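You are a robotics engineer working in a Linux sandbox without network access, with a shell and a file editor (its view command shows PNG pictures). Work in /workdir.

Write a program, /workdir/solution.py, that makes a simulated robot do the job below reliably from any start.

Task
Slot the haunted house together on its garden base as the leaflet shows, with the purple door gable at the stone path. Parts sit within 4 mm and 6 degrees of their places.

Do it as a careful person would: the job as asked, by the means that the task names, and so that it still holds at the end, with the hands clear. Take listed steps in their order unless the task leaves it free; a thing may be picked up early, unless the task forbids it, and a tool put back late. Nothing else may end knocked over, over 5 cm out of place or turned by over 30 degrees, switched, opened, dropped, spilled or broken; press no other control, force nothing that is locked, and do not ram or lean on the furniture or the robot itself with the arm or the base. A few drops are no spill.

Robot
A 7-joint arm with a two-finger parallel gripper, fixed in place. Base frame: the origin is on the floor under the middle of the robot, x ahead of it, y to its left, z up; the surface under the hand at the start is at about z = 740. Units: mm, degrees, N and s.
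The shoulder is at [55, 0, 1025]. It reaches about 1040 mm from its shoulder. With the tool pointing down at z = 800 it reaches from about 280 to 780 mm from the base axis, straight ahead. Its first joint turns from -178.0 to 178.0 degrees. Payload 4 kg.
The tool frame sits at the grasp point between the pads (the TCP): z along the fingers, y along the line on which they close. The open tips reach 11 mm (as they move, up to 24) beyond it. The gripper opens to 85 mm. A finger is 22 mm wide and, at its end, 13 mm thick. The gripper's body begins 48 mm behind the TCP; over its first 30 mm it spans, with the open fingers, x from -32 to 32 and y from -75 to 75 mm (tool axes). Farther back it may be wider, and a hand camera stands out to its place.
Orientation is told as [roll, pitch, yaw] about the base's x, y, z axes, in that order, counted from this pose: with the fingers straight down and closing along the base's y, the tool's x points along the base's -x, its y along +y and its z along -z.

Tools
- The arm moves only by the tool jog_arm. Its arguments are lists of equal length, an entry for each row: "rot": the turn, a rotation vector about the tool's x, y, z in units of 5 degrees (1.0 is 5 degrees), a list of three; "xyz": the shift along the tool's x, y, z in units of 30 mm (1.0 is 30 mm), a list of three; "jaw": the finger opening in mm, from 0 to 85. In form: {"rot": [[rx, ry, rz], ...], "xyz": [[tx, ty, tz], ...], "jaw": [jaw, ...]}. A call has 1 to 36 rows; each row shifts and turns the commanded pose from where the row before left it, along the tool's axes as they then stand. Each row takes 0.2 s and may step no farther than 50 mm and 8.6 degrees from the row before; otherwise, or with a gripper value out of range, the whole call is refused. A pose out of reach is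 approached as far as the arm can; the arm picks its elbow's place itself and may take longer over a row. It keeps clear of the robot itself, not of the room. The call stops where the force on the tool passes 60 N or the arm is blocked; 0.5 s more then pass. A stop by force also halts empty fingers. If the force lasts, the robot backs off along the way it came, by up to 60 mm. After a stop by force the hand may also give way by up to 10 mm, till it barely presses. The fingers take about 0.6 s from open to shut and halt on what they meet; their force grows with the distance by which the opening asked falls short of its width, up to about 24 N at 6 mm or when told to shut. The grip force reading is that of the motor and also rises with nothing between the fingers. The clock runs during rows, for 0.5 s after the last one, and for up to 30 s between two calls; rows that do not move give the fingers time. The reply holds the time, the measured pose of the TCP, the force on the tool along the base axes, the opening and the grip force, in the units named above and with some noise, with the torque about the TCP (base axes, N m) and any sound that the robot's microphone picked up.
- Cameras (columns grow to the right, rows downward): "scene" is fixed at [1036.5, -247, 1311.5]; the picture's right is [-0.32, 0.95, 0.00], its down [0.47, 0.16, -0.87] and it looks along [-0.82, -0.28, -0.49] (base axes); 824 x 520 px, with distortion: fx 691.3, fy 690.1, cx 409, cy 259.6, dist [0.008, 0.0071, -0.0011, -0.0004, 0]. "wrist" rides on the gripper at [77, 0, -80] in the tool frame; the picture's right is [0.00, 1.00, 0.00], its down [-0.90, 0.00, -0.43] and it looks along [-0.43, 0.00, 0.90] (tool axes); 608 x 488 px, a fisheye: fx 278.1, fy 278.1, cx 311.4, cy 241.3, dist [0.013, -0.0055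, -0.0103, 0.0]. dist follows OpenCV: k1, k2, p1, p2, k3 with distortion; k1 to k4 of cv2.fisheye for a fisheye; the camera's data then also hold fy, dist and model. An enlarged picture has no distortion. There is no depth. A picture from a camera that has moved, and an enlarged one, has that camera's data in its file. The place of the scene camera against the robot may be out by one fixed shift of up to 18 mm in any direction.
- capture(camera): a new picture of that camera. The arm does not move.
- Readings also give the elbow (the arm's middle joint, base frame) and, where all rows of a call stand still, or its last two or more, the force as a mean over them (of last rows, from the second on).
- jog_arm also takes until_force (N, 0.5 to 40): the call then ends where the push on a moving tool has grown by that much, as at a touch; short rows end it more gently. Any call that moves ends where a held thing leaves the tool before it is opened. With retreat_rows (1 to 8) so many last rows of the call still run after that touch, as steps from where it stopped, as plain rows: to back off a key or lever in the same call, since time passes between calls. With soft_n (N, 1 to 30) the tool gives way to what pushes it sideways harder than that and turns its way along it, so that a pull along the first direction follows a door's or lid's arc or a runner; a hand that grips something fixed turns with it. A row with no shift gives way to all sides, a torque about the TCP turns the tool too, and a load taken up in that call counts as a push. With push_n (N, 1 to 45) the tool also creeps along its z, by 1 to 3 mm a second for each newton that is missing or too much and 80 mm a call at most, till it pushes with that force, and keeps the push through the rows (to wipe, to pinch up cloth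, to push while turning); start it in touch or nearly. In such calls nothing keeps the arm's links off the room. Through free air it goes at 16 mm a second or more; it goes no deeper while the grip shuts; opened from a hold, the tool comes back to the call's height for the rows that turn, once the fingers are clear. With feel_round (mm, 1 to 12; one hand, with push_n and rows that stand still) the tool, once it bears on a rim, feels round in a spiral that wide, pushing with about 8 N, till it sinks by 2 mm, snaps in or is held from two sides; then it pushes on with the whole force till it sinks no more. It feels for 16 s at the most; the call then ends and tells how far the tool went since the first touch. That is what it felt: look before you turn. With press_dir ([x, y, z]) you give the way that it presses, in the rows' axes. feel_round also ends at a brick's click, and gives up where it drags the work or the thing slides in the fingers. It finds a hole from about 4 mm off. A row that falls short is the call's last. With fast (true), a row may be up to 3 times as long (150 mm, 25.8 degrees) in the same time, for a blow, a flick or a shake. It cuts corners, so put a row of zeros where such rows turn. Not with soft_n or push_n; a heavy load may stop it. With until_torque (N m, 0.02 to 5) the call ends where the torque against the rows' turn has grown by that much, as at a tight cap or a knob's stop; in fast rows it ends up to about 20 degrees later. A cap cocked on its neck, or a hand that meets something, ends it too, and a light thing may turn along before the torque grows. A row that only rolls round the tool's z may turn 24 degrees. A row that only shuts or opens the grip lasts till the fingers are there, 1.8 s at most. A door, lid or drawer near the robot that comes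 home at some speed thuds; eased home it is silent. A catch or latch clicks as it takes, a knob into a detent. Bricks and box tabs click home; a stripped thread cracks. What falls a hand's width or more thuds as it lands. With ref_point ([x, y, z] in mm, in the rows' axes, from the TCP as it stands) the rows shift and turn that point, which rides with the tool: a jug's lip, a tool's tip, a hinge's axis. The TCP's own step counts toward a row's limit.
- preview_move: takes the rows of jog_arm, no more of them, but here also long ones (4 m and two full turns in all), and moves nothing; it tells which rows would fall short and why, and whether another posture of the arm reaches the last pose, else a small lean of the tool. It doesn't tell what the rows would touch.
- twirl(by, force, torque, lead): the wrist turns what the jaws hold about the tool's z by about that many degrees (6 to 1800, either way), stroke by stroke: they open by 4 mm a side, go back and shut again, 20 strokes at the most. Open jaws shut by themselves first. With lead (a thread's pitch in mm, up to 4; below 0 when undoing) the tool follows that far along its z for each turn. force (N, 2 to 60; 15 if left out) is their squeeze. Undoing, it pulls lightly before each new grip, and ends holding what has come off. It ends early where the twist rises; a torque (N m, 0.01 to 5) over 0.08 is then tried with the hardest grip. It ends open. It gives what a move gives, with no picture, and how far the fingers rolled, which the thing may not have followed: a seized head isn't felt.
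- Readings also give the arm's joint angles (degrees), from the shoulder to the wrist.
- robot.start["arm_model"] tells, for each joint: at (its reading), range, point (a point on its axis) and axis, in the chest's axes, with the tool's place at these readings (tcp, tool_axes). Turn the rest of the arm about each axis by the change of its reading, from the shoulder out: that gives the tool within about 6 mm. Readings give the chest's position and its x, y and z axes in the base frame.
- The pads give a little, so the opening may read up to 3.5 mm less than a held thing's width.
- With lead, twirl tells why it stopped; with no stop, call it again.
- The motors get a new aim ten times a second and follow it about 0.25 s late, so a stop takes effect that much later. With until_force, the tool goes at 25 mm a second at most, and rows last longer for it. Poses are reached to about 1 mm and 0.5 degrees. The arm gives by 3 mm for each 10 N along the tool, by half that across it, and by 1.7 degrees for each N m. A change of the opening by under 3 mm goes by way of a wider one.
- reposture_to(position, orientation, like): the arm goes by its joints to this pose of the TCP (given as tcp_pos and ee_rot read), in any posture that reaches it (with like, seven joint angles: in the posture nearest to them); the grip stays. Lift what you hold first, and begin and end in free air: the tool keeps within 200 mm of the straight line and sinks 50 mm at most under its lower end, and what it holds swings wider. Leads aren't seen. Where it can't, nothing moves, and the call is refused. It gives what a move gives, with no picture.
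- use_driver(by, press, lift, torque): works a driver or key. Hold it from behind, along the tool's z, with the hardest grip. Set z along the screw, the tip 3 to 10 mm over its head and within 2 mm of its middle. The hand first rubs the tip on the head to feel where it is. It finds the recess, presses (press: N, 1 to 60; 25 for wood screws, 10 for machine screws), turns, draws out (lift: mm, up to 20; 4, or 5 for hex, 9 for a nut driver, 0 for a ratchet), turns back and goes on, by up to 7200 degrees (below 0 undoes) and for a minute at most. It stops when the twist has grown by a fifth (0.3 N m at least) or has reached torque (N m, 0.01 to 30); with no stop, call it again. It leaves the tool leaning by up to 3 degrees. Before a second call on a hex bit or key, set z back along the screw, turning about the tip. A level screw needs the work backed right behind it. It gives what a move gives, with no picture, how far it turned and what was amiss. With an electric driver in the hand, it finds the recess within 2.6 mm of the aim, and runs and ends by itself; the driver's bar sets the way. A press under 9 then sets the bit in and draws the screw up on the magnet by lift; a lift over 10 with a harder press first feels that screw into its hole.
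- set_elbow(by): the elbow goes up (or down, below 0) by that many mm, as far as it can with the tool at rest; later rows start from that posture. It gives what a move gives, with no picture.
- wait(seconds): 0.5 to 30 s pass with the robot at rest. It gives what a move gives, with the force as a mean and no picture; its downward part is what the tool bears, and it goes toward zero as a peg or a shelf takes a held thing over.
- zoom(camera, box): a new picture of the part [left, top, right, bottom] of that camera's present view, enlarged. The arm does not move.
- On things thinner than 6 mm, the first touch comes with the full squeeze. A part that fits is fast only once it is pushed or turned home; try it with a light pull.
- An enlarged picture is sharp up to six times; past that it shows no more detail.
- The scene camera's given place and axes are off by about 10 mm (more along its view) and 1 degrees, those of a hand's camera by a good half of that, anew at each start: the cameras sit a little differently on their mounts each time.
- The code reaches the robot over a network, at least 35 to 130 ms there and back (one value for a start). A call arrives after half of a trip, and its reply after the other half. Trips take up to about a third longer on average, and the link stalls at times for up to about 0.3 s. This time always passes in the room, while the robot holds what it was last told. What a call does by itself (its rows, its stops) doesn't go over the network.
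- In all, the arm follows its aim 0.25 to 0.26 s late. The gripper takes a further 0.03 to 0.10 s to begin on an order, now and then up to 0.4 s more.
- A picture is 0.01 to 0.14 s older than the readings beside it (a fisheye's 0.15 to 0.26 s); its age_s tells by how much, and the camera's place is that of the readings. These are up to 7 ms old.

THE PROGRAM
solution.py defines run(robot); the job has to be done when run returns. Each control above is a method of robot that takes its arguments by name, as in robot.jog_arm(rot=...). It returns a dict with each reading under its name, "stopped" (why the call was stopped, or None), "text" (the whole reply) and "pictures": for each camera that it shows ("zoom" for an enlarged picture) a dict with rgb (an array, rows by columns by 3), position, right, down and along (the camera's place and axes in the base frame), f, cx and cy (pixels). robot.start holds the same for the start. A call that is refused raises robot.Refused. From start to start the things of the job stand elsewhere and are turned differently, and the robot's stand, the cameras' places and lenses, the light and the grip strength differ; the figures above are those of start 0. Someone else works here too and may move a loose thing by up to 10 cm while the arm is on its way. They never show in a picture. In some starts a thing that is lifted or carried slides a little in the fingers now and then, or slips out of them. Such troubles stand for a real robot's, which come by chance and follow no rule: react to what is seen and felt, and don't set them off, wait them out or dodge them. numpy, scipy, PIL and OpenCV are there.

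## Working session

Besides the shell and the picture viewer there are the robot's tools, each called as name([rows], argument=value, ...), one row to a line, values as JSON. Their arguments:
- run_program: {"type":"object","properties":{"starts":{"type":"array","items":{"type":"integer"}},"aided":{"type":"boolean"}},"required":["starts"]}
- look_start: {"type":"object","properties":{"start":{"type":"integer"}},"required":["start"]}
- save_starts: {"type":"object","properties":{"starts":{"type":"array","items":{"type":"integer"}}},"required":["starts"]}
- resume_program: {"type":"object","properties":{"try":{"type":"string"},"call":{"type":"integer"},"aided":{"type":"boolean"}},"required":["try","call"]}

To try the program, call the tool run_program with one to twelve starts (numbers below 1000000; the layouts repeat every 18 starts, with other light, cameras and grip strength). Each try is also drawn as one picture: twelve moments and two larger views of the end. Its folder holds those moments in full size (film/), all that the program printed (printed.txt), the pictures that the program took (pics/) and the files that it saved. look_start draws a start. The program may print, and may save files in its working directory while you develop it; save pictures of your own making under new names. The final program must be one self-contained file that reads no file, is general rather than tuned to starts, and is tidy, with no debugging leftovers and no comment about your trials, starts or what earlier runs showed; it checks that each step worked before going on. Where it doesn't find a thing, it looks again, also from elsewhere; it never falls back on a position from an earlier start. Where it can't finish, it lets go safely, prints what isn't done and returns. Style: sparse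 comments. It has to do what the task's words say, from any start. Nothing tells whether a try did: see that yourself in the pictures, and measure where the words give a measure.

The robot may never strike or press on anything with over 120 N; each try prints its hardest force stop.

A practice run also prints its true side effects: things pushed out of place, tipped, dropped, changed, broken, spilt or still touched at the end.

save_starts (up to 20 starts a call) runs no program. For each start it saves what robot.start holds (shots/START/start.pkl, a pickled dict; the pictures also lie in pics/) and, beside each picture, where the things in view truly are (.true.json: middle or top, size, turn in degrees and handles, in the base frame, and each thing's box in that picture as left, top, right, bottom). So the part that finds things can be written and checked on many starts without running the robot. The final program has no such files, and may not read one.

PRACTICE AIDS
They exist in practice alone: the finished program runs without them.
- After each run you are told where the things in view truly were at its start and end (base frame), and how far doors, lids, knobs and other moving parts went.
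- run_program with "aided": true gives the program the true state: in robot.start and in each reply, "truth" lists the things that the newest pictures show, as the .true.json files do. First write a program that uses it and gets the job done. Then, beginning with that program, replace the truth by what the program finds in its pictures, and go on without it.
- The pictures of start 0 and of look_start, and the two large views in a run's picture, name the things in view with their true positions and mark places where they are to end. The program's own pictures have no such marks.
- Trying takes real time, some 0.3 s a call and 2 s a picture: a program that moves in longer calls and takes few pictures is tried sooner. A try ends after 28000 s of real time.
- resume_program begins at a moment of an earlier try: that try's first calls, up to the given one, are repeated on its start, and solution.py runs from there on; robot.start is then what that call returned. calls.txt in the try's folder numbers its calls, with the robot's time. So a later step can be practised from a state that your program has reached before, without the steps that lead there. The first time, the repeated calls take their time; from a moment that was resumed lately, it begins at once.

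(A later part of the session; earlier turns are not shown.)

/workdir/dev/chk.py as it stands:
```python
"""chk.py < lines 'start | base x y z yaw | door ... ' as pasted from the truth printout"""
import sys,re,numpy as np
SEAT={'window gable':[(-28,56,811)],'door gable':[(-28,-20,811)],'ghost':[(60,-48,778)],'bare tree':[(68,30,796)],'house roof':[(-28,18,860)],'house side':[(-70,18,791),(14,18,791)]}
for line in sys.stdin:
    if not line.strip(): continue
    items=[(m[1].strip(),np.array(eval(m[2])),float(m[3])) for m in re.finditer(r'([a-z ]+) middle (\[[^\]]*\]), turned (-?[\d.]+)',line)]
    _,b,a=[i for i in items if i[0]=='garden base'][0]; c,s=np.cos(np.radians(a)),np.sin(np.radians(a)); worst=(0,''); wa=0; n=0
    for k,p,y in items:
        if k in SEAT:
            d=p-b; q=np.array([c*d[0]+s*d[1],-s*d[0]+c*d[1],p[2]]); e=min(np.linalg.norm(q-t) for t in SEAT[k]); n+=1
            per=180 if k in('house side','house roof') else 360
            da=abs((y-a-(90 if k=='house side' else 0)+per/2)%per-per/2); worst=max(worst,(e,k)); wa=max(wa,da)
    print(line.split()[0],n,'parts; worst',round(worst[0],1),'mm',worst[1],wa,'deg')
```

run_program(starts=[1018,1019,1020,1021,1022,1023,1024,1025,1026,1027,1028,1029])

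```text
start 1018: the program ran to its end; ended at 374 s after 212 calls; force stops 0; side effects: none; picture: runs/033_start1018/film.png
truly, at the start (base frame, mm): garden base middle [189.0, -659.0, 748.0], turned -91.0 degrees; door gable middle [375.0, -615.0, 811.0], turned 151.0 degrees; window gable middle [20.0, -620.0, 811.0], turned -177.0 degrees; bare tree middle [16.0, -545.0, 796.0], turned -177.0 degrees; ghost middle [447.0, -484.0, 778.0], turned 151.0 degrees; house side middle [411.0, -550.0, 779.0], turned 151.0 degrees; house side middle [12.0, -470.0, 779.0], turned -177.0 degrees; house roof middle [209.0, -436.0, 789.0], turned 11.0 degrees; slotted block middle [16.0, -545.0, 748.0], turned -177.0 degrees; short leg middle [-304.0, -681.0, 775.0], turned 0.0 degrees; short leg middle [-304.0, -727.0, 775.0], turned 0.0 degrees; long leg middle [-296.0, -773.0, 777.0], turned 0.0 degrees; leg block middle [-300.0, -750.0, 751.0], turned 180.0 degrees
truly, at the end (base frame, mm): garden base middle [188.0, -658.0, 748.0], turned -91.0 degrees; door gable middle [168.0, -629.0, 811.0], turned -92.0 degrees; window gable middle [245.0, -631.0, 811.0], turned -92.0 degrees; bare tree middle [216.0, -727.0, 796.0], turned -91.0 degrees; ghost middle [138.0, -717.0, 778.0], turned -91.0 degrees; house side middle [207.0, -588.0, 791.0], turned 179.0 degrees; house side middle [205.0, -673.0, 791.0], turned -1.0 degrees; house roof middle [206.0, -630.0, 860.0], turned -91.0 degrees; slotted block middle [16.0, -544.0, 748.0], turned -177.0 degrees; slotted block middle [411.0, -550.0, 748.0], turned 151.0 degrees
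The house is together.

start 1019: the program ran to its end; ended at 426 s after 234 calls; force stops 0; side effects: none; picture: runs/033_start1019/film.png
truly, at the start (base frame, mm): garden base middle [318.0, -609.0, 748.0], turned -169.0 degrees; door gable middle [510.0, -610.0, 811.0], turned 180.0 degrees; window gable middle [127.0, -556.0, 811.0], turned -173.0 degrees; bare tree middle [118.0, -482.0, 796.0], turned -173.0 degrees; ghost middle [510.0, -460.0, 778.0], turned 180.0 degrees; house side middle [510.0, -535.0, 779.0], turned 180.0 degrees; house side middle [109.0, -407.0, 779.0], turned -173.0 degrees; house roof middle [517.0, -359.0, 789.0], turned -6.0 degrees; slotted block middle [118.0, -482.0, 748.0], turned -173.0 degrees; short leg middle [-204.0, -631.0, 775.0], turned 0.0 degrees; short leg middle [-204.0, -677.0, 775.0], turned 0.0 degrees; long leg middle [-196.0, -723.0, 777.0], turned 0.0 degrees
truly, at the end (base frame, mm): garden base middle [319.0, -609.0, 748.0], turned -169.0 degrees; door gable middle [342.0, -585.0, 811.0], turned -169.0 degrees; window gable middle [357.0, -659.0, 811.0], turned -169.0 degrees; bare tree middle [258.0, -652.0, 796.0], turned -169.0 degrees; ghost middle [250.0, -574.0, 778.0], turned 11.0 degrees; house side middle [390.0, -614.0, 791.0], turned 101.0 degrees; house side middle [308.0, -630.0, 791.0], turned -79.0 degrees; house roof middle [349.0, -622.0, 860.0], turned 11.0 degrees; slotted block middle [118.0, -482.0, 748.0], turned -173.0 degrees; slotted block middle [510.0, -536.0, 748.0], turned 180.0 degrees
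Setback: the arm was stopped in row 8: the held thing left the tool; the commanded pose is now the measured one
The house is together.

start 1020: the program ran to its end; ended at 363 s after 214 calls; force stops 0; side effects: none; picture: runs/033_start1020/film.png
truly, at the start (base frame, mm): garden base middle [314.0, -562.0, 748.0], turned -178.0 degrees; door gable middle [564.0, -568.0, 811.0], turned -160.0 degrees; window gable middle [116.0, -576.0, 811.0], turned 175.0 degrees; bare tree middle [123.0, -501.0, 796.0], turned 175.0 degrees; ghost middle [514.0, -427.0, 778.0], turned -160.0 degrees; house side middle [539.0, -498.0, 779.0], turned -160.0 degrees; house side middle [129.0, -427.0, 779.0], turned 175.0 degrees; house roof middle [286.0, -397.0, 789.0], turned -170.0 degrees; slotted block middle [539.0, -498.0, 748.0], turned -160.0 degrees; tea light middle [735.0, -400.0, 759.0], turned 0.0 degrees
truly, at the end (base frame, mm): garden base middle [313.0, -561.0, 748.0], turned -178.0 degrees; door gable middle [341.0, -540.0, 811.0], turned -178.0 degrees; window gable middle [344.0, -616.0, 811.0], turned -177.0 degrees; bare tree middle [246.0, -594.0, 796.0], turned -177.0 degrees; ghost middle [251.0, -516.0, 778.0], turned -178.0 degrees; house side middle [300.0, -580.0, 791.0], turned 93.0 degrees; house side middle [385.0, -576.0, 791.0], turned 92.0 degrees; house roof middle [342.0, -578.0, 860.0], turned -178.0 degrees; slotted block middle [123.0, -501.0, 748.0], turned 175.0 degrees; slotted block middle [539.0, -498.0, 748.0], turned -161.0 degrees; leaflet middle [261.0, -811.0, 873.0], turned -177.0 degrees
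Setback: the window gable slid in the fingers
The house is together.

start 1021: the program ran to its end; ended at 344 s after 201 calls; force stops 0; side effects: none; picture: runs/033_start1021/film.png
truly, at the start (base frame, mm): garden base middle [224.0, -608.0, 748.0], turned 174.0 degrees; door gable middle [425.0, -582.0, 811.0], turned 175.0 degrees; window gable middle [7.0, -584.0, 811.0], turned 177.0 degrees; bare tree middle [11.0, -509.0, 796.0], turned 177.0 degrees; ghost middle [439.0, -433.0, 778.0], turned 175.0 degrees; house side middle [432.0, -508.0, 779.0], turned 175.0 degrees; house side middle [15.0, -434.0, 779.0], turned 177.0 degrees; house roof middle [199.0, -409.0, 789.0], turned -82.0 degrees; slotted block middle [11.0, -509.0, 748.0], turned 177.0 degrees; slotted block middle [432.0, -508.0, 748.0], turned 175.0 degrees; leaflet middle [181.0, -843.0, 873.0], turned 171.0 degrees
truly, at the end (base frame, mm): garden base middle [223.0, -608.0, 748.0], turned 174.0 degrees; door gable middle [253.0, -591.0, 811.0], turned 174.0 degrees; window gable middle [245.0, -667.0, 811.0], turned 174.0 degrees; bare tree middle [152.0, -630.0, 796.0], turned 174.0 degrees; ghost middle [169.0, -554.0, 778.0], turned 173.0 degrees; house side middle [207.0, -624.0, 791.0], turned 84.0 degrees; house side middle [291.0, -634.0, 791.0], turned -97.0 degrees; house roof middle [249.0, -629.0, 860.0], turned -7.0 degrees; slotted block middle [11.0, -509.0, 748.0], turned 177.0 degrees; slotted block middle [432.0, -508.0, 748.0], turned 174.0 degrees; leaflet middle [181.0, -843.0, 873.0], turned 171.0 degrees
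The house is together.

start 1022: the program ran to its end; ended at 413 s after 226 calls; force stops 0; side effects: none; picture: runs/033_start1022/film.png
truly, at the start (base frame, mm): garden base middle [321.0, -604.0, 748.0], turned 97.0 degrees; door gable middle [536.0, -565.0, 811.0], turned 172.0 degrees; window gable middle [119.0, -618.0, 811.0], turned 179.0 degrees; bare tree middle [120.0, -543.0, 796.0], turned 179.0 degrees; ghost middle [557.0, -416.0, 778.0], turned 172.0 degrees; house side middle [546.0, -491.0, 779.0], turned 172.0 degrees; house side middle [122.0, -468.0, 779.0], turned 179.0 degrees; house roof middle [364.0, -399.0, 789.0], turned -74.0 degrees; short leg middle [-204.0, -631.0, 775.0], turned 0.0 degrees; short leg middle [-204.0, -677.0, 775.0], turned 0.0 degrees; slotted block middle [120.0, -543.0, 748.0], turned 179.0 degrees; long leg middle [-196.0, -723.0, 777.0], turned 0.0 degrees; leg block middle [-200.0, -700.0, 751.0], turned 180.0 degrees; long leg middle [-196.0, -769.0, 777.0], turned 0.0 degrees
truly, at the end (base frame, mm): garden base middle [315.0, -579.0, 748.0], turned 99.0 degrees; door gable middle [339.0, -604.0, 811.0], turned 99.0 degrees; window gable middle [264.0, -616.0, 811.0], turned 99.0 degrees; bare tree middle [275.0, -517.0, 796.0], turned 99.0 degrees; ghost middle [353.0, -513.0, 778.0], turned 99.0 degrees; house side middle [295.0, -568.0, 791.0], turned -171.0 degrees; house side middle [308.0, -651.0, 791.0], turned -171.0 degrees; house roof middle [301.0, -610.0, 860.0], turned -81.0 degrees; slotted block middle [120.0, -542.0, 748.0], turned 179.0 degrees; slotted block middle [546.0, -489.0, 748.0], turned 172.0 degrees
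Setback: the arm was stopped in row 20: the held thing left the tool; the commanded pose is now the measured one
The house is together.

start 1023: the program ran to its end; ended at 450 s after 262 calls; force stops 0; side effects: none; picture: runs/033_start1023/film.png
truly, at the start (base frame, mm): garden base middle [262.0, -656.0, 748.0], turned -168.0 degrees; door gable middle [522.0, -638.0, 811.0], turned -161.0 degrees; window gable middle [50.0, -631.0, 811.0], turned 178.0 degrees; bare tree middle [53.0, -557.0, 796.0], turned 178.0 degrees; ghost middle [473.0, -496.0, 778.0], turned -161.0 degrees; house side middle [498.0, -567.0, 779.0], turned -161.0 degrees; house side middle [56.0, -482.0, 779.0], turned 178.0 degrees; house roof middle [242.0, -446.0, 789.0], turned -19.0 degrees; slotted block middle [53.0, -557.0, 748.0], turned 178.0 degrees
truly, at the end (base frame, mm): garden base middle [258.0, -628.0, 748.0], turned -168.0 degrees; door gable middle [282.0, -602.0, 811.0], turned -168.0 degrees; window gable middle [297.0, -677.0, 811.0], turned -168.0 degrees; bare tree middle [198.0, -671.0, 796.0], turned -168.0 degrees; ghost middle [190.0, -593.0, 778.0], turned -168.0 degrees; house side middle [248.0, -648.0, 791.0], turned 102.0 degrees; house side middle [331.0, -631.0, 791.0], turned 102.0 degrees; house roof middle [289.0, -640.0, 860.0], turned 12.0 degrees; slotted block middle [53.0, -556.0, 748.0], turned 177.0 degrees; slotted block middle [483.0, -536.0, 748.0], turned -162.0 degrees
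The house is together.

start 1024: the program ran to its end; ended at 383 s after 218 calls; force stops 0; side effects: none; picture: runs/033_start1024/film.png
truly, at the start (base frame, mm): garden base middle [266.0, -669.0, 748.0], turned -170.0 degrees; door gable middle [459.0, -625.0, 811.0], turned 159.0 degrees; window gable middle [52.0, -687.0, 811.0], turned 180.0 degrees; bare tree middle [52.0, -612.0, 796.0], turned 180.0 degrees; ghost middle [512.0, -484.0, 778.0], turned 159.0 degrees; house side middle [485.0, -555.0, 779.0], turned 159.0 degrees; house side middle [52.0, -537.0, 779.0], turned 180.0 degrees; house roof middle [296.0, -475.0, 789.0], turned -164.0 degrees; slotted block middle [52.0, -612.0, 748.0], turned 180.0 degrees
truly, at the end (base frame, mm): garden base middle [262.0, -633.0, 748.0], turned -169.0 degrees; door gable middle [286.0, -608.0, 811.0], turned -169.0 degrees; window gable middle [300.0, -682.0, 811.0], turned -169.0 degrees; bare tree middle [201.0, -675.0, 796.0], turned -169.0 degrees; ghost middle [195.0, -596.0, 778.0], turned -170.0 degrees; house side middle [334.0, -637.0, 791.0], turned 101.0 degrees; house side middle [252.0, -652.0, 791.0], turned -79.0 degrees; house roof middle [293.0, -645.0, 860.0], turned -169.0 degrees; slotted block middle [52.0, -612.0, 748.0], turned 180.0 degrees; slotted block middle [485.0, -555.0, 748.0], turned 159.0 degrees
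The house is together.

start 1025: the program ran to its end; ended at 369 s after 210 calls; force stops 0; side effects: none; picture: runs/033_start1025/film.png
truly, at the start (base frame, mm): garden base middle [204.0, -652.0, 748.0], turned 174.0 degrees; door gable middle [408.0, -631.0, 811.0], turned 161.0 degrees; window gable middle [19.0, -675.0, 811.0], turned -176.0 degrees; bare tree middle [14.0, -600.0, 796.0], turned -176.0 degrees; ghost middle [457.0, -490.0, 778.0], turned 161.0 degrees; house side middle [432.0, -560.0, 779.0], turned 161.0 degrees; house side middle [8.0, -525.0, 779.0], turned -176.0 degrees; house roof middle [243.0, -455.0, 789.0], turned -157.0 degrees; slotted block middle [14.0, -600.0, 748.0], turned -176.0 degrees
truly, at the end (base frame, mm): garden base middle [200.0, -641.0, 748.0], turned 172.0 degrees; door gable middle [231.0, -625.0, 811.0], turned 172.0 degrees; window gable middle [220.0, -700.0, 811.0], turned 172.0 degrees; bare tree middle [128.0, -662.0, 796.0], turned 172.0 degrees; ghost middle [147.0, -585.0, 778.0], turned 172.0 degrees; house side middle [183.0, -657.0, 791.0], turned 82.0 degrees; house side middle [266.0, -669.0, 791.0], turned -98.0 degrees; house roof middle [225.0, -663.0, 860.0], turned -8.0 degrees; slotted block middle [14.0, -600.0, 748.0], turned -176.0 degrees; slotted block middle [433.0, -558.0, 748.0], turned 161.0 degrees
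The house is together.

start 1026: the program ran to its end; ended at 363 s after 219 calls; force stops 0; side effects: none; picture: runs/033_start1026/film.png
truly, at the start (base frame, mm): garden base middle [325.0, -487.0, 748.0], turned 175.0 degrees; door gable middle [584.0, -518.0, 811.0], turned -150.0 degrees; window gable middle [102.0, -631.0, 811.0], turned 170.0 degrees; bare tree middle [115.0, -558.0, 796.0], turned 170.0 degrees; ghost middle [509.0, -389.0, 778.0], turned -150.0 degrees; house side middle [547.0, -454.0, 779.0], turned -150.0 degrees; house side middle [128.0, -484.0, 779.0], turned 170.0 degrees; house roof middle [334.0, -332.0, 789.0], turned 178.0 degrees; slotted block middle [115.0, -558.0, 748.0], turned 170.0 degrees; short leg middle [-204.0, -581.0, 775.0], turned 0.0 degrees; short leg middle [-204.0, -627.0, 775.0], turned 0.0 degrees; long leg middle [-196.0, -673.0, 777.0], turned 0.0 degrees
truly, at the end (base frame, mm): garden base middle [325.0, -488.0, 748.0], turned 176.0 degrees; door gable middle [354.0, -470.0, 811.0], turned 176.0 degrees; window gable middle [348.0, -545.0, 811.0], turned 176.0 degrees; bare tree middle [254.0, -513.0, 796.0], turned 176.0 degrees; ghost middle [268.0, -435.0, 778.0], turned 176.0 degrees; house side middle [393.0, -510.0, 791.0], turned 86.0 degrees; house side middle [309.0, -505.0, 791.0], turned 86.0 degrees; house roof middle [351.0, -507.0, 860.0], turned 176.0 degrees; slotted block middle [115.0, -558.0, 748.0], turned 170.0 degrees; slotted block middle [546.0, -452.0, 748.0], turned -150.0 degrees
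The house is together.

start 1027: the program ran to its end; ended at 385 s after 212 calls; force stops 0; side effects: none; picture: runs/033_start1027/film.png
truly, at the start (base frame, mm): garden base middle [378.0, -553.0, 748.0], turned 79.0 degrees; door gable middle [588.0, -523.0, 811.0], turned -179.0 degrees; window gable middle [164.0, -615.0, 811.0], turned 164.0 degrees; bare tree middle [185.0, -542.0, 796.0], turned 164.0 degrees; ghost middle [584.0, -373.0, 778.0], turned -179.0 degrees; house side middle [586.0, -448.0, 779.0], turned -179.0 degrees; house side middle [205.0, -470.0, 779.0], turned 164.0 degrees; house roof middle [289.0, -323.0, 789.0], turned -9.0 degrees; slotted block middle [185.0, -542.0, 748.0], turned 164.0 degrees
truly, at the end (base frame, mm): garden base middle [377.0, -554.0, 748.0], turned 80.0 degrees; door gable middle [392.0, -585.0, 811.0], turned 79.0 degrees; window gable middle [317.0, -571.0, 811.0], turned 79.0 degrees; bare tree middle [360.0, -481.0, 796.0], turned 79.0 degrees; ghost middle [435.0, -504.0, 778.0], turned 79.0 degrees; house side middle [362.0, -537.0, 791.0], turned 169.0 degrees; house side middle [346.0, -620.0, 791.0], turned 170.0 degrees; house roof middle [355.0, -578.0, 860.0], turned -101.0 degrees; slotted block middle [185.0, -543.0, 748.0], turned 164.0 degrees; slotted block middle [586.0, -448.0, 748.0], turned -179.0 degrees
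The house is together.

start 1028: the program ran to its end; ended at 1142 s after 505 calls; force stops 0; side effects: none; picture: runs/033_start1028/film.png
truly, at the start (base frame, mm): garden base middle [276.0, -571.0, 748.0], turned 5.0 degrees; door gable middle [480.0, -515.0, 811.0], turned 166.0 degrees; window gable middle [64.0, -661.0, 811.0], turned -176.0 degrees; bare tree middle [59.0, -587.0, 796.0], turned -176.0 degrees; ghost middle [515.0, -369.0, 778.0], turned 166.0 degrees; house side middle [498.0, -442.0, 779.0], turned 166.0 degrees; house side middle [53.0, -512.0, 779.0], turned -176.0 degrees; house roof middle [220.0, -356.0, 789.0], turned 117.0 degrees; slotted block middle [498.0, -442.0, 748.0], turned 166.0 degrees; tea light middle [685.0, -350.0, 759.0], turned 0.0 degrees
truly, at the end (base frame, mm): garden base middle [279.0, -570.0, 748.0], turned 6.0 degrees; door gable middle [253.0, -593.0, 811.0], turned 7.0 degrees; window gable middle [245.0, -518.0, 811.0], turned 7.0 degrees; bare tree middle [343.0, -533.0, 796.0], turned 6.0 degrees; ghost middle [344.0, -611.0, 778.0], turned -174.0 degrees; house side middle [208.0, -561.0, 791.0], turned 96.0 degrees; house side middle [291.0, -550.0, 791.0], turned -84.0 degrees; house roof middle [249.0, -556.0, 860.0], turned -174.0 degrees; slotted block middle [59.0, -584.0, 748.0], turned -176.0 degrees; slotted block middle [505.0, -440.0, 748.0], turned 167.0 degrees; leaflet middle [250.0, -833.0, 873.0], turned -179.0 degrees
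Setback: the window gable slid in the fingers
Setback: the arm was stopped in row 26: the held thing left the tool; the commanded pose is now the measured one
Setback: the grip missed the ghost
Setback: the arm was stopped in row 8: the held thing left the tool; the commanded pose is now the measured one
The house is together.

start 1029: the program ran to its end; ended at 379 s after 230 calls; force stops 0; side effects: none; picture: runs/033_start1029/film.png
truly, at the start (base frame, mm): garden base middle [368.0, -567.0, 748.0], turned -178.0 degrees; door gable middle [568.0, -529.0, 811.0], turned -179.0 degrees; window gable middle [156.0, -523.0, 811.0], turned 179.0 degrees; bare tree middle [157.0, -448.0, 796.0], turned 179.0 degrees; ghost middle [565.0, -379.0, 778.0], turned -179.0 degrees; house side middle [566.0, -454.0, 779.0], turned -179.0 degrees; house side middle [158.0, -373.0, 779.0], turned 179.0 degrees; house roof middle [404.0, -391.0, 789.0], turned -26.0 degrees; slotted block middle [566.0, -454.0, 748.0], turned -179.0 degrees; slotted block middle [157.0, -448.0, 748.0], turned 179.0 degrees
truly, at the end (base frame, mm): garden base middle [367.0, -566.0, 748.0], turned -178.0 degrees; door gable middle [395.0, -545.0, 811.0], turned -177.0 degrees; window gable middle [398.0, -621.0, 811.0], turned -177.0 degrees; bare tree middle [300.0, -599.0, 796.0], turned -177.0 degrees; ghost middle [305.0, -521.0, 778.0], turned -177.0 degrees; house side middle [354.0, -585.0, 791.0], turned 93.0 degrees; house side middle [438.0, -581.0, 791.0], turned 92.0 degrees; house roof middle [396.0, -584.0, 860.0], turned 2.0 degrees; slotted block middle [157.0, -448.0, 748.0], turned 179.0 degrees; slotted block middle [566.0,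 -457.0, 748.0], turned -179.0 degrees; leaflet middle [338.0, -833.0, 873.0], turned 167.0 degrees
The house is together.
```

```bash
cd /workdir; ls runs/033_start1028 | head; python3 dev/chk.py <<'E'
1018 : garden base middle [188.0, -658.0, 748.0], turned -91.0 degrees; door gable middle [168.0, -629.0, 811.0], turned -92.0 degrees; window gable middle [245.0, -631.0, 811.0], turned -92.0 degrees; bare tree middle [216.0, -727.0, 796.0], turned -91.0 degrees; ghost middle [138.0, -717.0, 778.0], turned -91.0 degrees; house side middle [207.0, -588.0, 791.0], turned 179.0 degrees; house side middle [205.0, -673.0, 791.0], turned -1.0 degrees; house roof middle [206.0, -630.0, 860.0], turned -91.0 degrees
1019 : garden base middle [319.0, -609.0, 748.0], turned -169.0 degrees; door gable middle [342.0, -585.0, 811.0], turned -169.0 degrees; window gable middle [357.0, -659.0, 811.0], turned -169.0 degrees; bare tree middle [258.0, -652.0, 796.0], turned -169.0 degrees; ghost middle [250.0, -574.0, 778.0], turned 11.0 degrees; house side middle [390.0, -614.0, 791.0], turned 101.0 degrees; house side middle [308.0, -630.0, 791.0], turned -79.0 degrees; house roof middle [349.0, -622.0, 860.0], turned 11.0 degrees
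1020 : garden base middle [313.0, -561.0, 748.0], turned -178.0 degrees; door gable middle [341.0, -540.0, 811.0], turned -178.0 degrees; window gable middle [344.0, -616.0, 811.0], turned -177.0 degrees; bare tree middle [246.0, -594.0, 796.0], turned -177.0 degrees; ghost middle [251.0, -516.0, 778.0], turned -178.0 degrees; house side middle [300.0, -580.0, 791.0], turned 93.0 degrees; house side middle [385.0, -576.0, 791.0], turned 92.0 degrees; house roof middle [342.0, -578.0, 860.0], turned -178.0 degrees
1021 : garden base middle [223.0, -608.0, 748.0], turned 174.0 degrees; door gable middle [253.0, -591.0, 811.0], turned 174.0 degrees; window gable middle [245.0, -667.0, 811.0], turned 174.0 degrees; bare tree middle [152.0, -630.0, 796.0], turned 174.0 degrees; ghost middle [169.0, -554.0, 778.0], turned 173.0 degrees; house side middle [207.0, -624.0, 791.0], turned 84.0 degrees; house side middle [291.0, -634.0, 791.0], turned -97.0 degrees; house roof middle [249.0, -629.0, 860.0], turned -7.0 degrees
1022 : garden base middle [315.0, -579.0, 748.0], turned 99.0 degrees; door gable middle [339.0, -604.0, 811.0], turned 99.0 degrees; window gable middle [264.0, -616.0, 811.0], turned 99.0 degrees; bare tree middle [275.0, -517.0, 796.0], turned 99.0 degrees; ghost middle [353.0, -513.0, 778.0], turned 99.0 degrees; house side middle [295.0, -568.0, 791.0], turned -171.0 degrees; house side middle [308.0, -651.0, 791.0], turned -171.0 degrees; house roof middle [301.0, -610.0, 860.0], turned -81.0 degrees
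1023 : garden base middle [258.0, -628.0, 748.0], turned -168.0 degrees; door gable middle [282.0, -602.0, 811.0], turned -168.0 degrees; window gable middle [297.0, -677.0, 811.0], turned -168.0 degrees; bare tree middle [198.0, -671.0, 796.0], turned -168.0 degrees; ghost middle [190.0, -593.0, 778.0], turned -168.0 degrees; house side middle [248.0, -648.0, 791.0], turned 102.0 degrees; house side middle [331.0, -631.0, 791.0], turned 102.0 degrees; house roof middle [289.0, -640.0, 860.0], turned 12.0 degrees
1024 : garden base middle [262.0, -633.0, 748.0], turned -169.0 degrees; door gable middle [286.0, -608.0, 811.0], turned -169.0 degrees; window gable middle [300.0, -682.0, 811.0], turned -169.0 degrees; bare tree middle [201.0, -675.0, 796.0], turned -169.0 degrees; ghost middle [195.0, -596.0, 778.0], turned -170.0 degrees; house side middle [334.0, -637.0, 791.0], turned 101.0 degrees; house side middle [252.0, -652.0, 791.0], turned -79.0 degrees; house roof middle [293.0, -645.0, 860.0], turned -169.0 degrees
1025 : garden base middle [200.0, -641.0, 748.0], turned 172.0 degrees; door gable middle [231.0, -625.0, 811.0], turned 172.0 degrees; window gable middle [220.0, -700.0, 811.0], turned 172.0 degrees; bare tree middle [128.0, -662.0, 796.0], turned 172.0 degrees; ghost middle [147.0, -585.0, 778.0], turned 172.0 degrees; house side middle [183.0, -657.0, 791.0], turned 82.0 degrees; house side middle [266.0, -669.0, 791.0], turned -98.0 degrees; house roof middle [225.0, -663.0, 860.0], turned -8.0 degrees
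1026 : garden base middle [325.0, -488.0, 748.0], turned 176.0 degrees; door gable middle [354.0, -470.0, 811.0], turned 176.0 degrees; window gable middle [348.0, -545.0, 811.0], turned 176.0 degrees; bare tree middle [254.0, -513.0, 796.0], turned 176.0 degrees; ghost middle [268.0, -435.0, 778.0], turned 176.0 degrees; house side middle [393.0, -510.0, 791.0], turned 86.0 degrees; house side middle [309.0, -505.0, 791.0], turned 86.0 degrees; house roof middle [351.0, -507.0, 860.0], turned 176.0 degrees
1027 : garden base middle [377.0, -554.0, 748.0], turned 80.0 degrees; door gable middle [392.0, -585.0, 811.0], turned 79.0 degrees; window gable middle [317.0, -571.0, 811.0], turned 79.0 degrees; bare tree middle [360.0, -481.0, 796.0], turned 79.0 degrees; ghost middle [435.0, -504.0, 778.0], turned 79.0 degrees; house side middle [362.0, -537.0, 791.0], turned 169.0 degrees; house side middle [346.0, -620.0, 791.0], turned 170.0 degrees; house roof middle [355.0, -578.0, 860.0], turned -101.0 degrees
1028 : garden base middle [279.0, -570.0, 748.0], turned 6.0 degrees; door gable middle [253.0, -593.0, 811.0], turned 7.0 degrees; window gable middle [245.0, -518.0, 811.0], turned 7.0 degrees; bare tree middle [343.0, -533.0, 796.0], turned 6.0 degrees; ghost middle [344.0, -611.0, 778.0], turned -174.0 degrees; house side middle [208.0, -561.0, 791.0], turned 96.0 degrees; house side middle [291.0, -550.0, 791.0], turned -84.0 degrees; house roof middle [249.0, -556.0, 860.0], turned -174.0 degrees
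1029 : garden base middle [367.0, -566.0, 748.0], turned -178.0 degrees; door gable middle [395.0, -545.0, 811.0], turned -177.0 degrees; window gable middle [398.0, -621.0, 811.0], turned -177.0 degrees; bare tree middle [300.0, -599.0, 796.0], turned -177.0 degrees; ghost middle [305.0, -521.0, 778.0], turned -177.0 degrees; house side middle [354.0, -585.0, 791.0], turned 93.0 degrees; house side middle [438.0, -581.0, 791.0], turned 92.0 degrees; house roof middle [396.0, -584.0, 860.0], turned 2.0 degrees
E
```

```text
calls.txt
film
film.png
pics
printed.txt
solution.py
1018 7 parts; worst 1.0 mm house side 1.0 deg
1019 7 parts; worst 1.3 mm house side 180.0 deg
1020 7 parts; worst 1.5 mm house side 1.0 deg
1021 7 parts; worst 0.8 mm house side 1.0 deg
1022 7 parts; worst 0.8 mm house roof 0 deg
1023 7 parts; worst 1.0 mm door gable 0 deg
1024 7 parts; worst 1.7 mm ghost 1.0 deg
1025 7 parts; worst 0.9 mm house side 0 deg
1026 7 parts; worst 1.3 mm window gable 0 deg
1027 7 parts; worst 1.1 mm house side 1.0 deg
1028 7 parts; worst 1.7 mm house side 180.0 deg
1029 7 parts; worst 1.1 mm window gable 1.0 deg
```

View /workdir/runs/033_start1028/film.png

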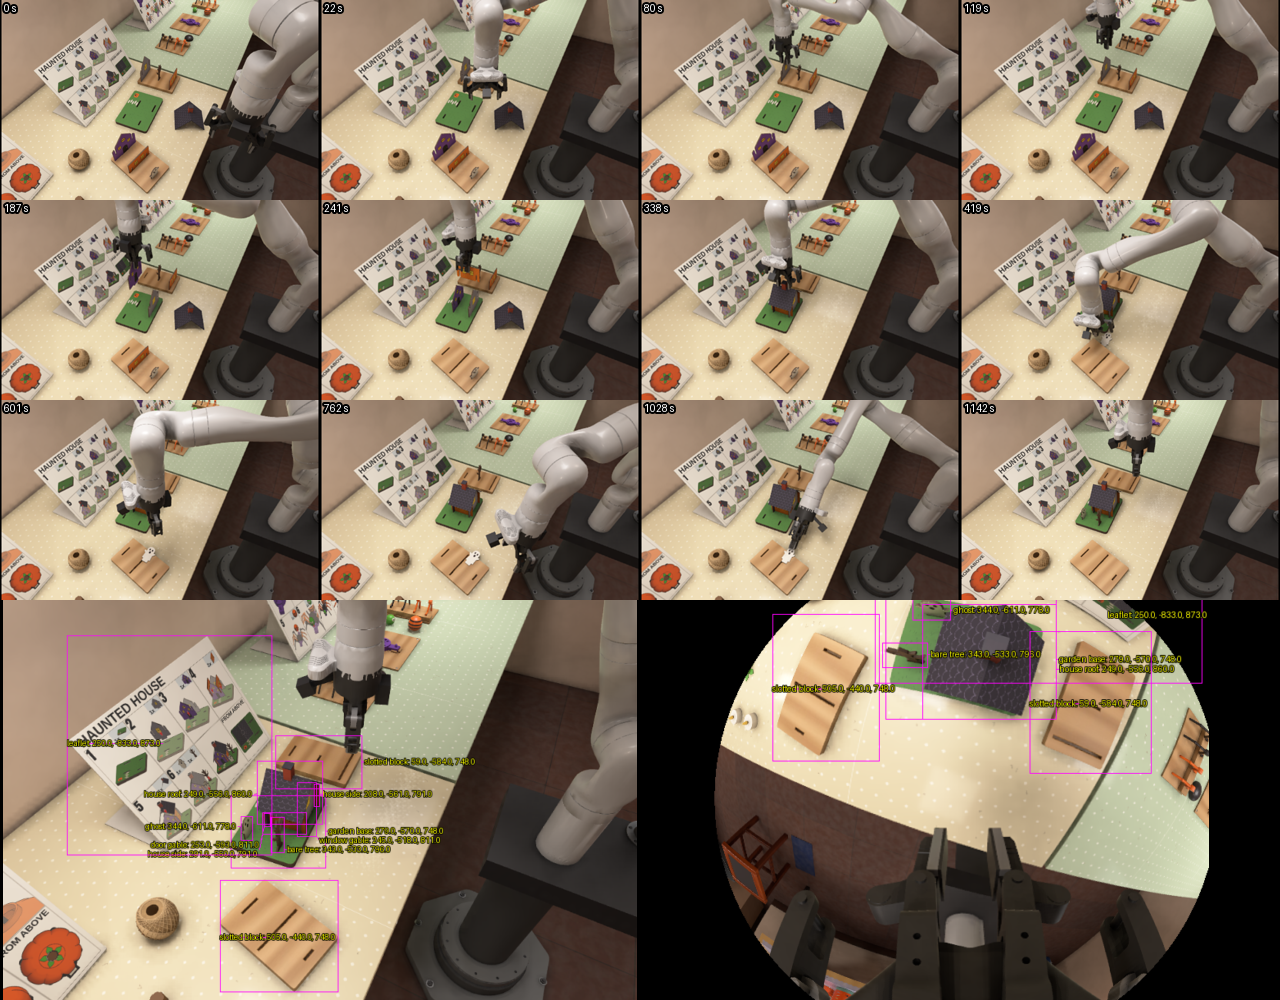

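```bash
cd /workdir; ls runs/033_start1019/pics | grep png | tail -40 | tr '\n' ' '; echo; tail -45 runs/033_start1019/calls.txt | cut -c1-60 | tr '\n' '|'; echo; ls runs/033_start1020/pics | grep png | tail -24 | tr '\n' ' '; cat dev/mont.py
```

```text
173_zoom.png 174_zoom.png 177_zoom.png 179_zoom.png 182_zoom.png 184_zoom.png 190_wrist.png 192_wrist.png 194_wrist.png 197_wrist.png 200_wrist.png 201_zoom.png 203_wrist.png 204_zoom.png 206_wrist.png 207_zoom.png 209_wrist.png 210_zoom.png 213_zoom.png 216_zoom.png 221_zoom.png 223_zoom.png 227_zoom.png 229_zoom.png 230_zoom.png 235_zoom.png 236_zoom.png 241_zoom.png 242_zoom.png 244_zoom.png 246_zoom.png 249_zoom.png 251_zoom.png 254_zoom.png 256_zoom.png 257_zoom.png 262_zoom.png 263_zoom.png 268_zoom.png 269_zoom.png 
190 335.8 s zoom|191 345.4 s jog_arm|192 346.4 s jog_arm|193 346.5 s zoom|194 353.8 s jog_arm|195 354.0 s zoom|196 354.3 s zoom|197 357.4 s jog_arm|198 358.5 s jog_arm|199 359.5 s jog_arm|200 362.8 s jog_arm|201 362.9 s zoom|202 363.2 s zoom|203 366.0 s jog_arm|204 368.4 s jog_arm|205 371.3 s jog_arm|206 371.4 s zoom|207 371.9 s zoom|208 374.2 s jog_arm|209 374.3 s zoom|210 377.9 s jog_arm|211 378.1 s zoom|212 381.7 s jog_arm|213 382.7 s jog_arm|214 382.9 s zoom|215 384.7 s jog_arm|216 384.8 s zoom|217 391.6 s jog_arm|218 391.8 s zoom|219 399.4 s jog_arm|220 399.5 s zoom|221 399.9 s zoom|222 404.0 s jog_arm|223 405.1 s jog_arm|224 406.1 s jog_arm|225 409.1 s jog_arm|226 409.3 s zoom|227 409.7 s zoom|228 413.6 s jog_arm|229 416.0 s jog_arm|230 418.7 s jog_arm|231 418.9 s zoom|232 419.4 s zoom|233 421.0 s jog_arm|234 426.3 s jog_arm|
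185_zoom.png 186_zoom.png 188_zoom.png 191_zoom.png 196_zoom.png 198_zoom.png 201_zoom.png 203_zoom.png 204_zoom.png 210_zoom.png 211_zoom.png 215_zoom.png 216_zoom.png 218_zoom.png 220_zoom.png 227_zoom.png 229_zoom.png 231_zoom.png 234_zoom.png 235_zoom.png 240_zoom.png 241_zoom.png 246_zoom.png 247_zoom.png import sys,cv2,numpy as np
out,cols,w,h=sys.argv[1],int(sys.argv[2]),int(sys.argv[3]),int(sys.argv[4])
ims=[]
for f in sys.argv[5:]:
    im=cv2.imread(f); s=min(w/im.shape[1],h/im.shape[0]); im=cv2.resize(im,None,fx=s,fy=s,interpolation=cv2.INTER_AREA if s<1 else cv2.INTER_CUBIC)
    c=np.zeros((h,w,3),np.uint8); c[:im.shape[0],:im.shape[1]]=im[:h,:w]
    cv2.putText(c,f.split('/')[-1],(3,14),0,.45,(0,255,255),1); ims.append(c)
while len(ims)%cols: ims.append(np.zeros((h,w,3),np.uint8))
cv2.imwrite(out,np.vstack([np.hstack(ims[i:i+cols]) for i in range(0,len(ims),cols)]))
```

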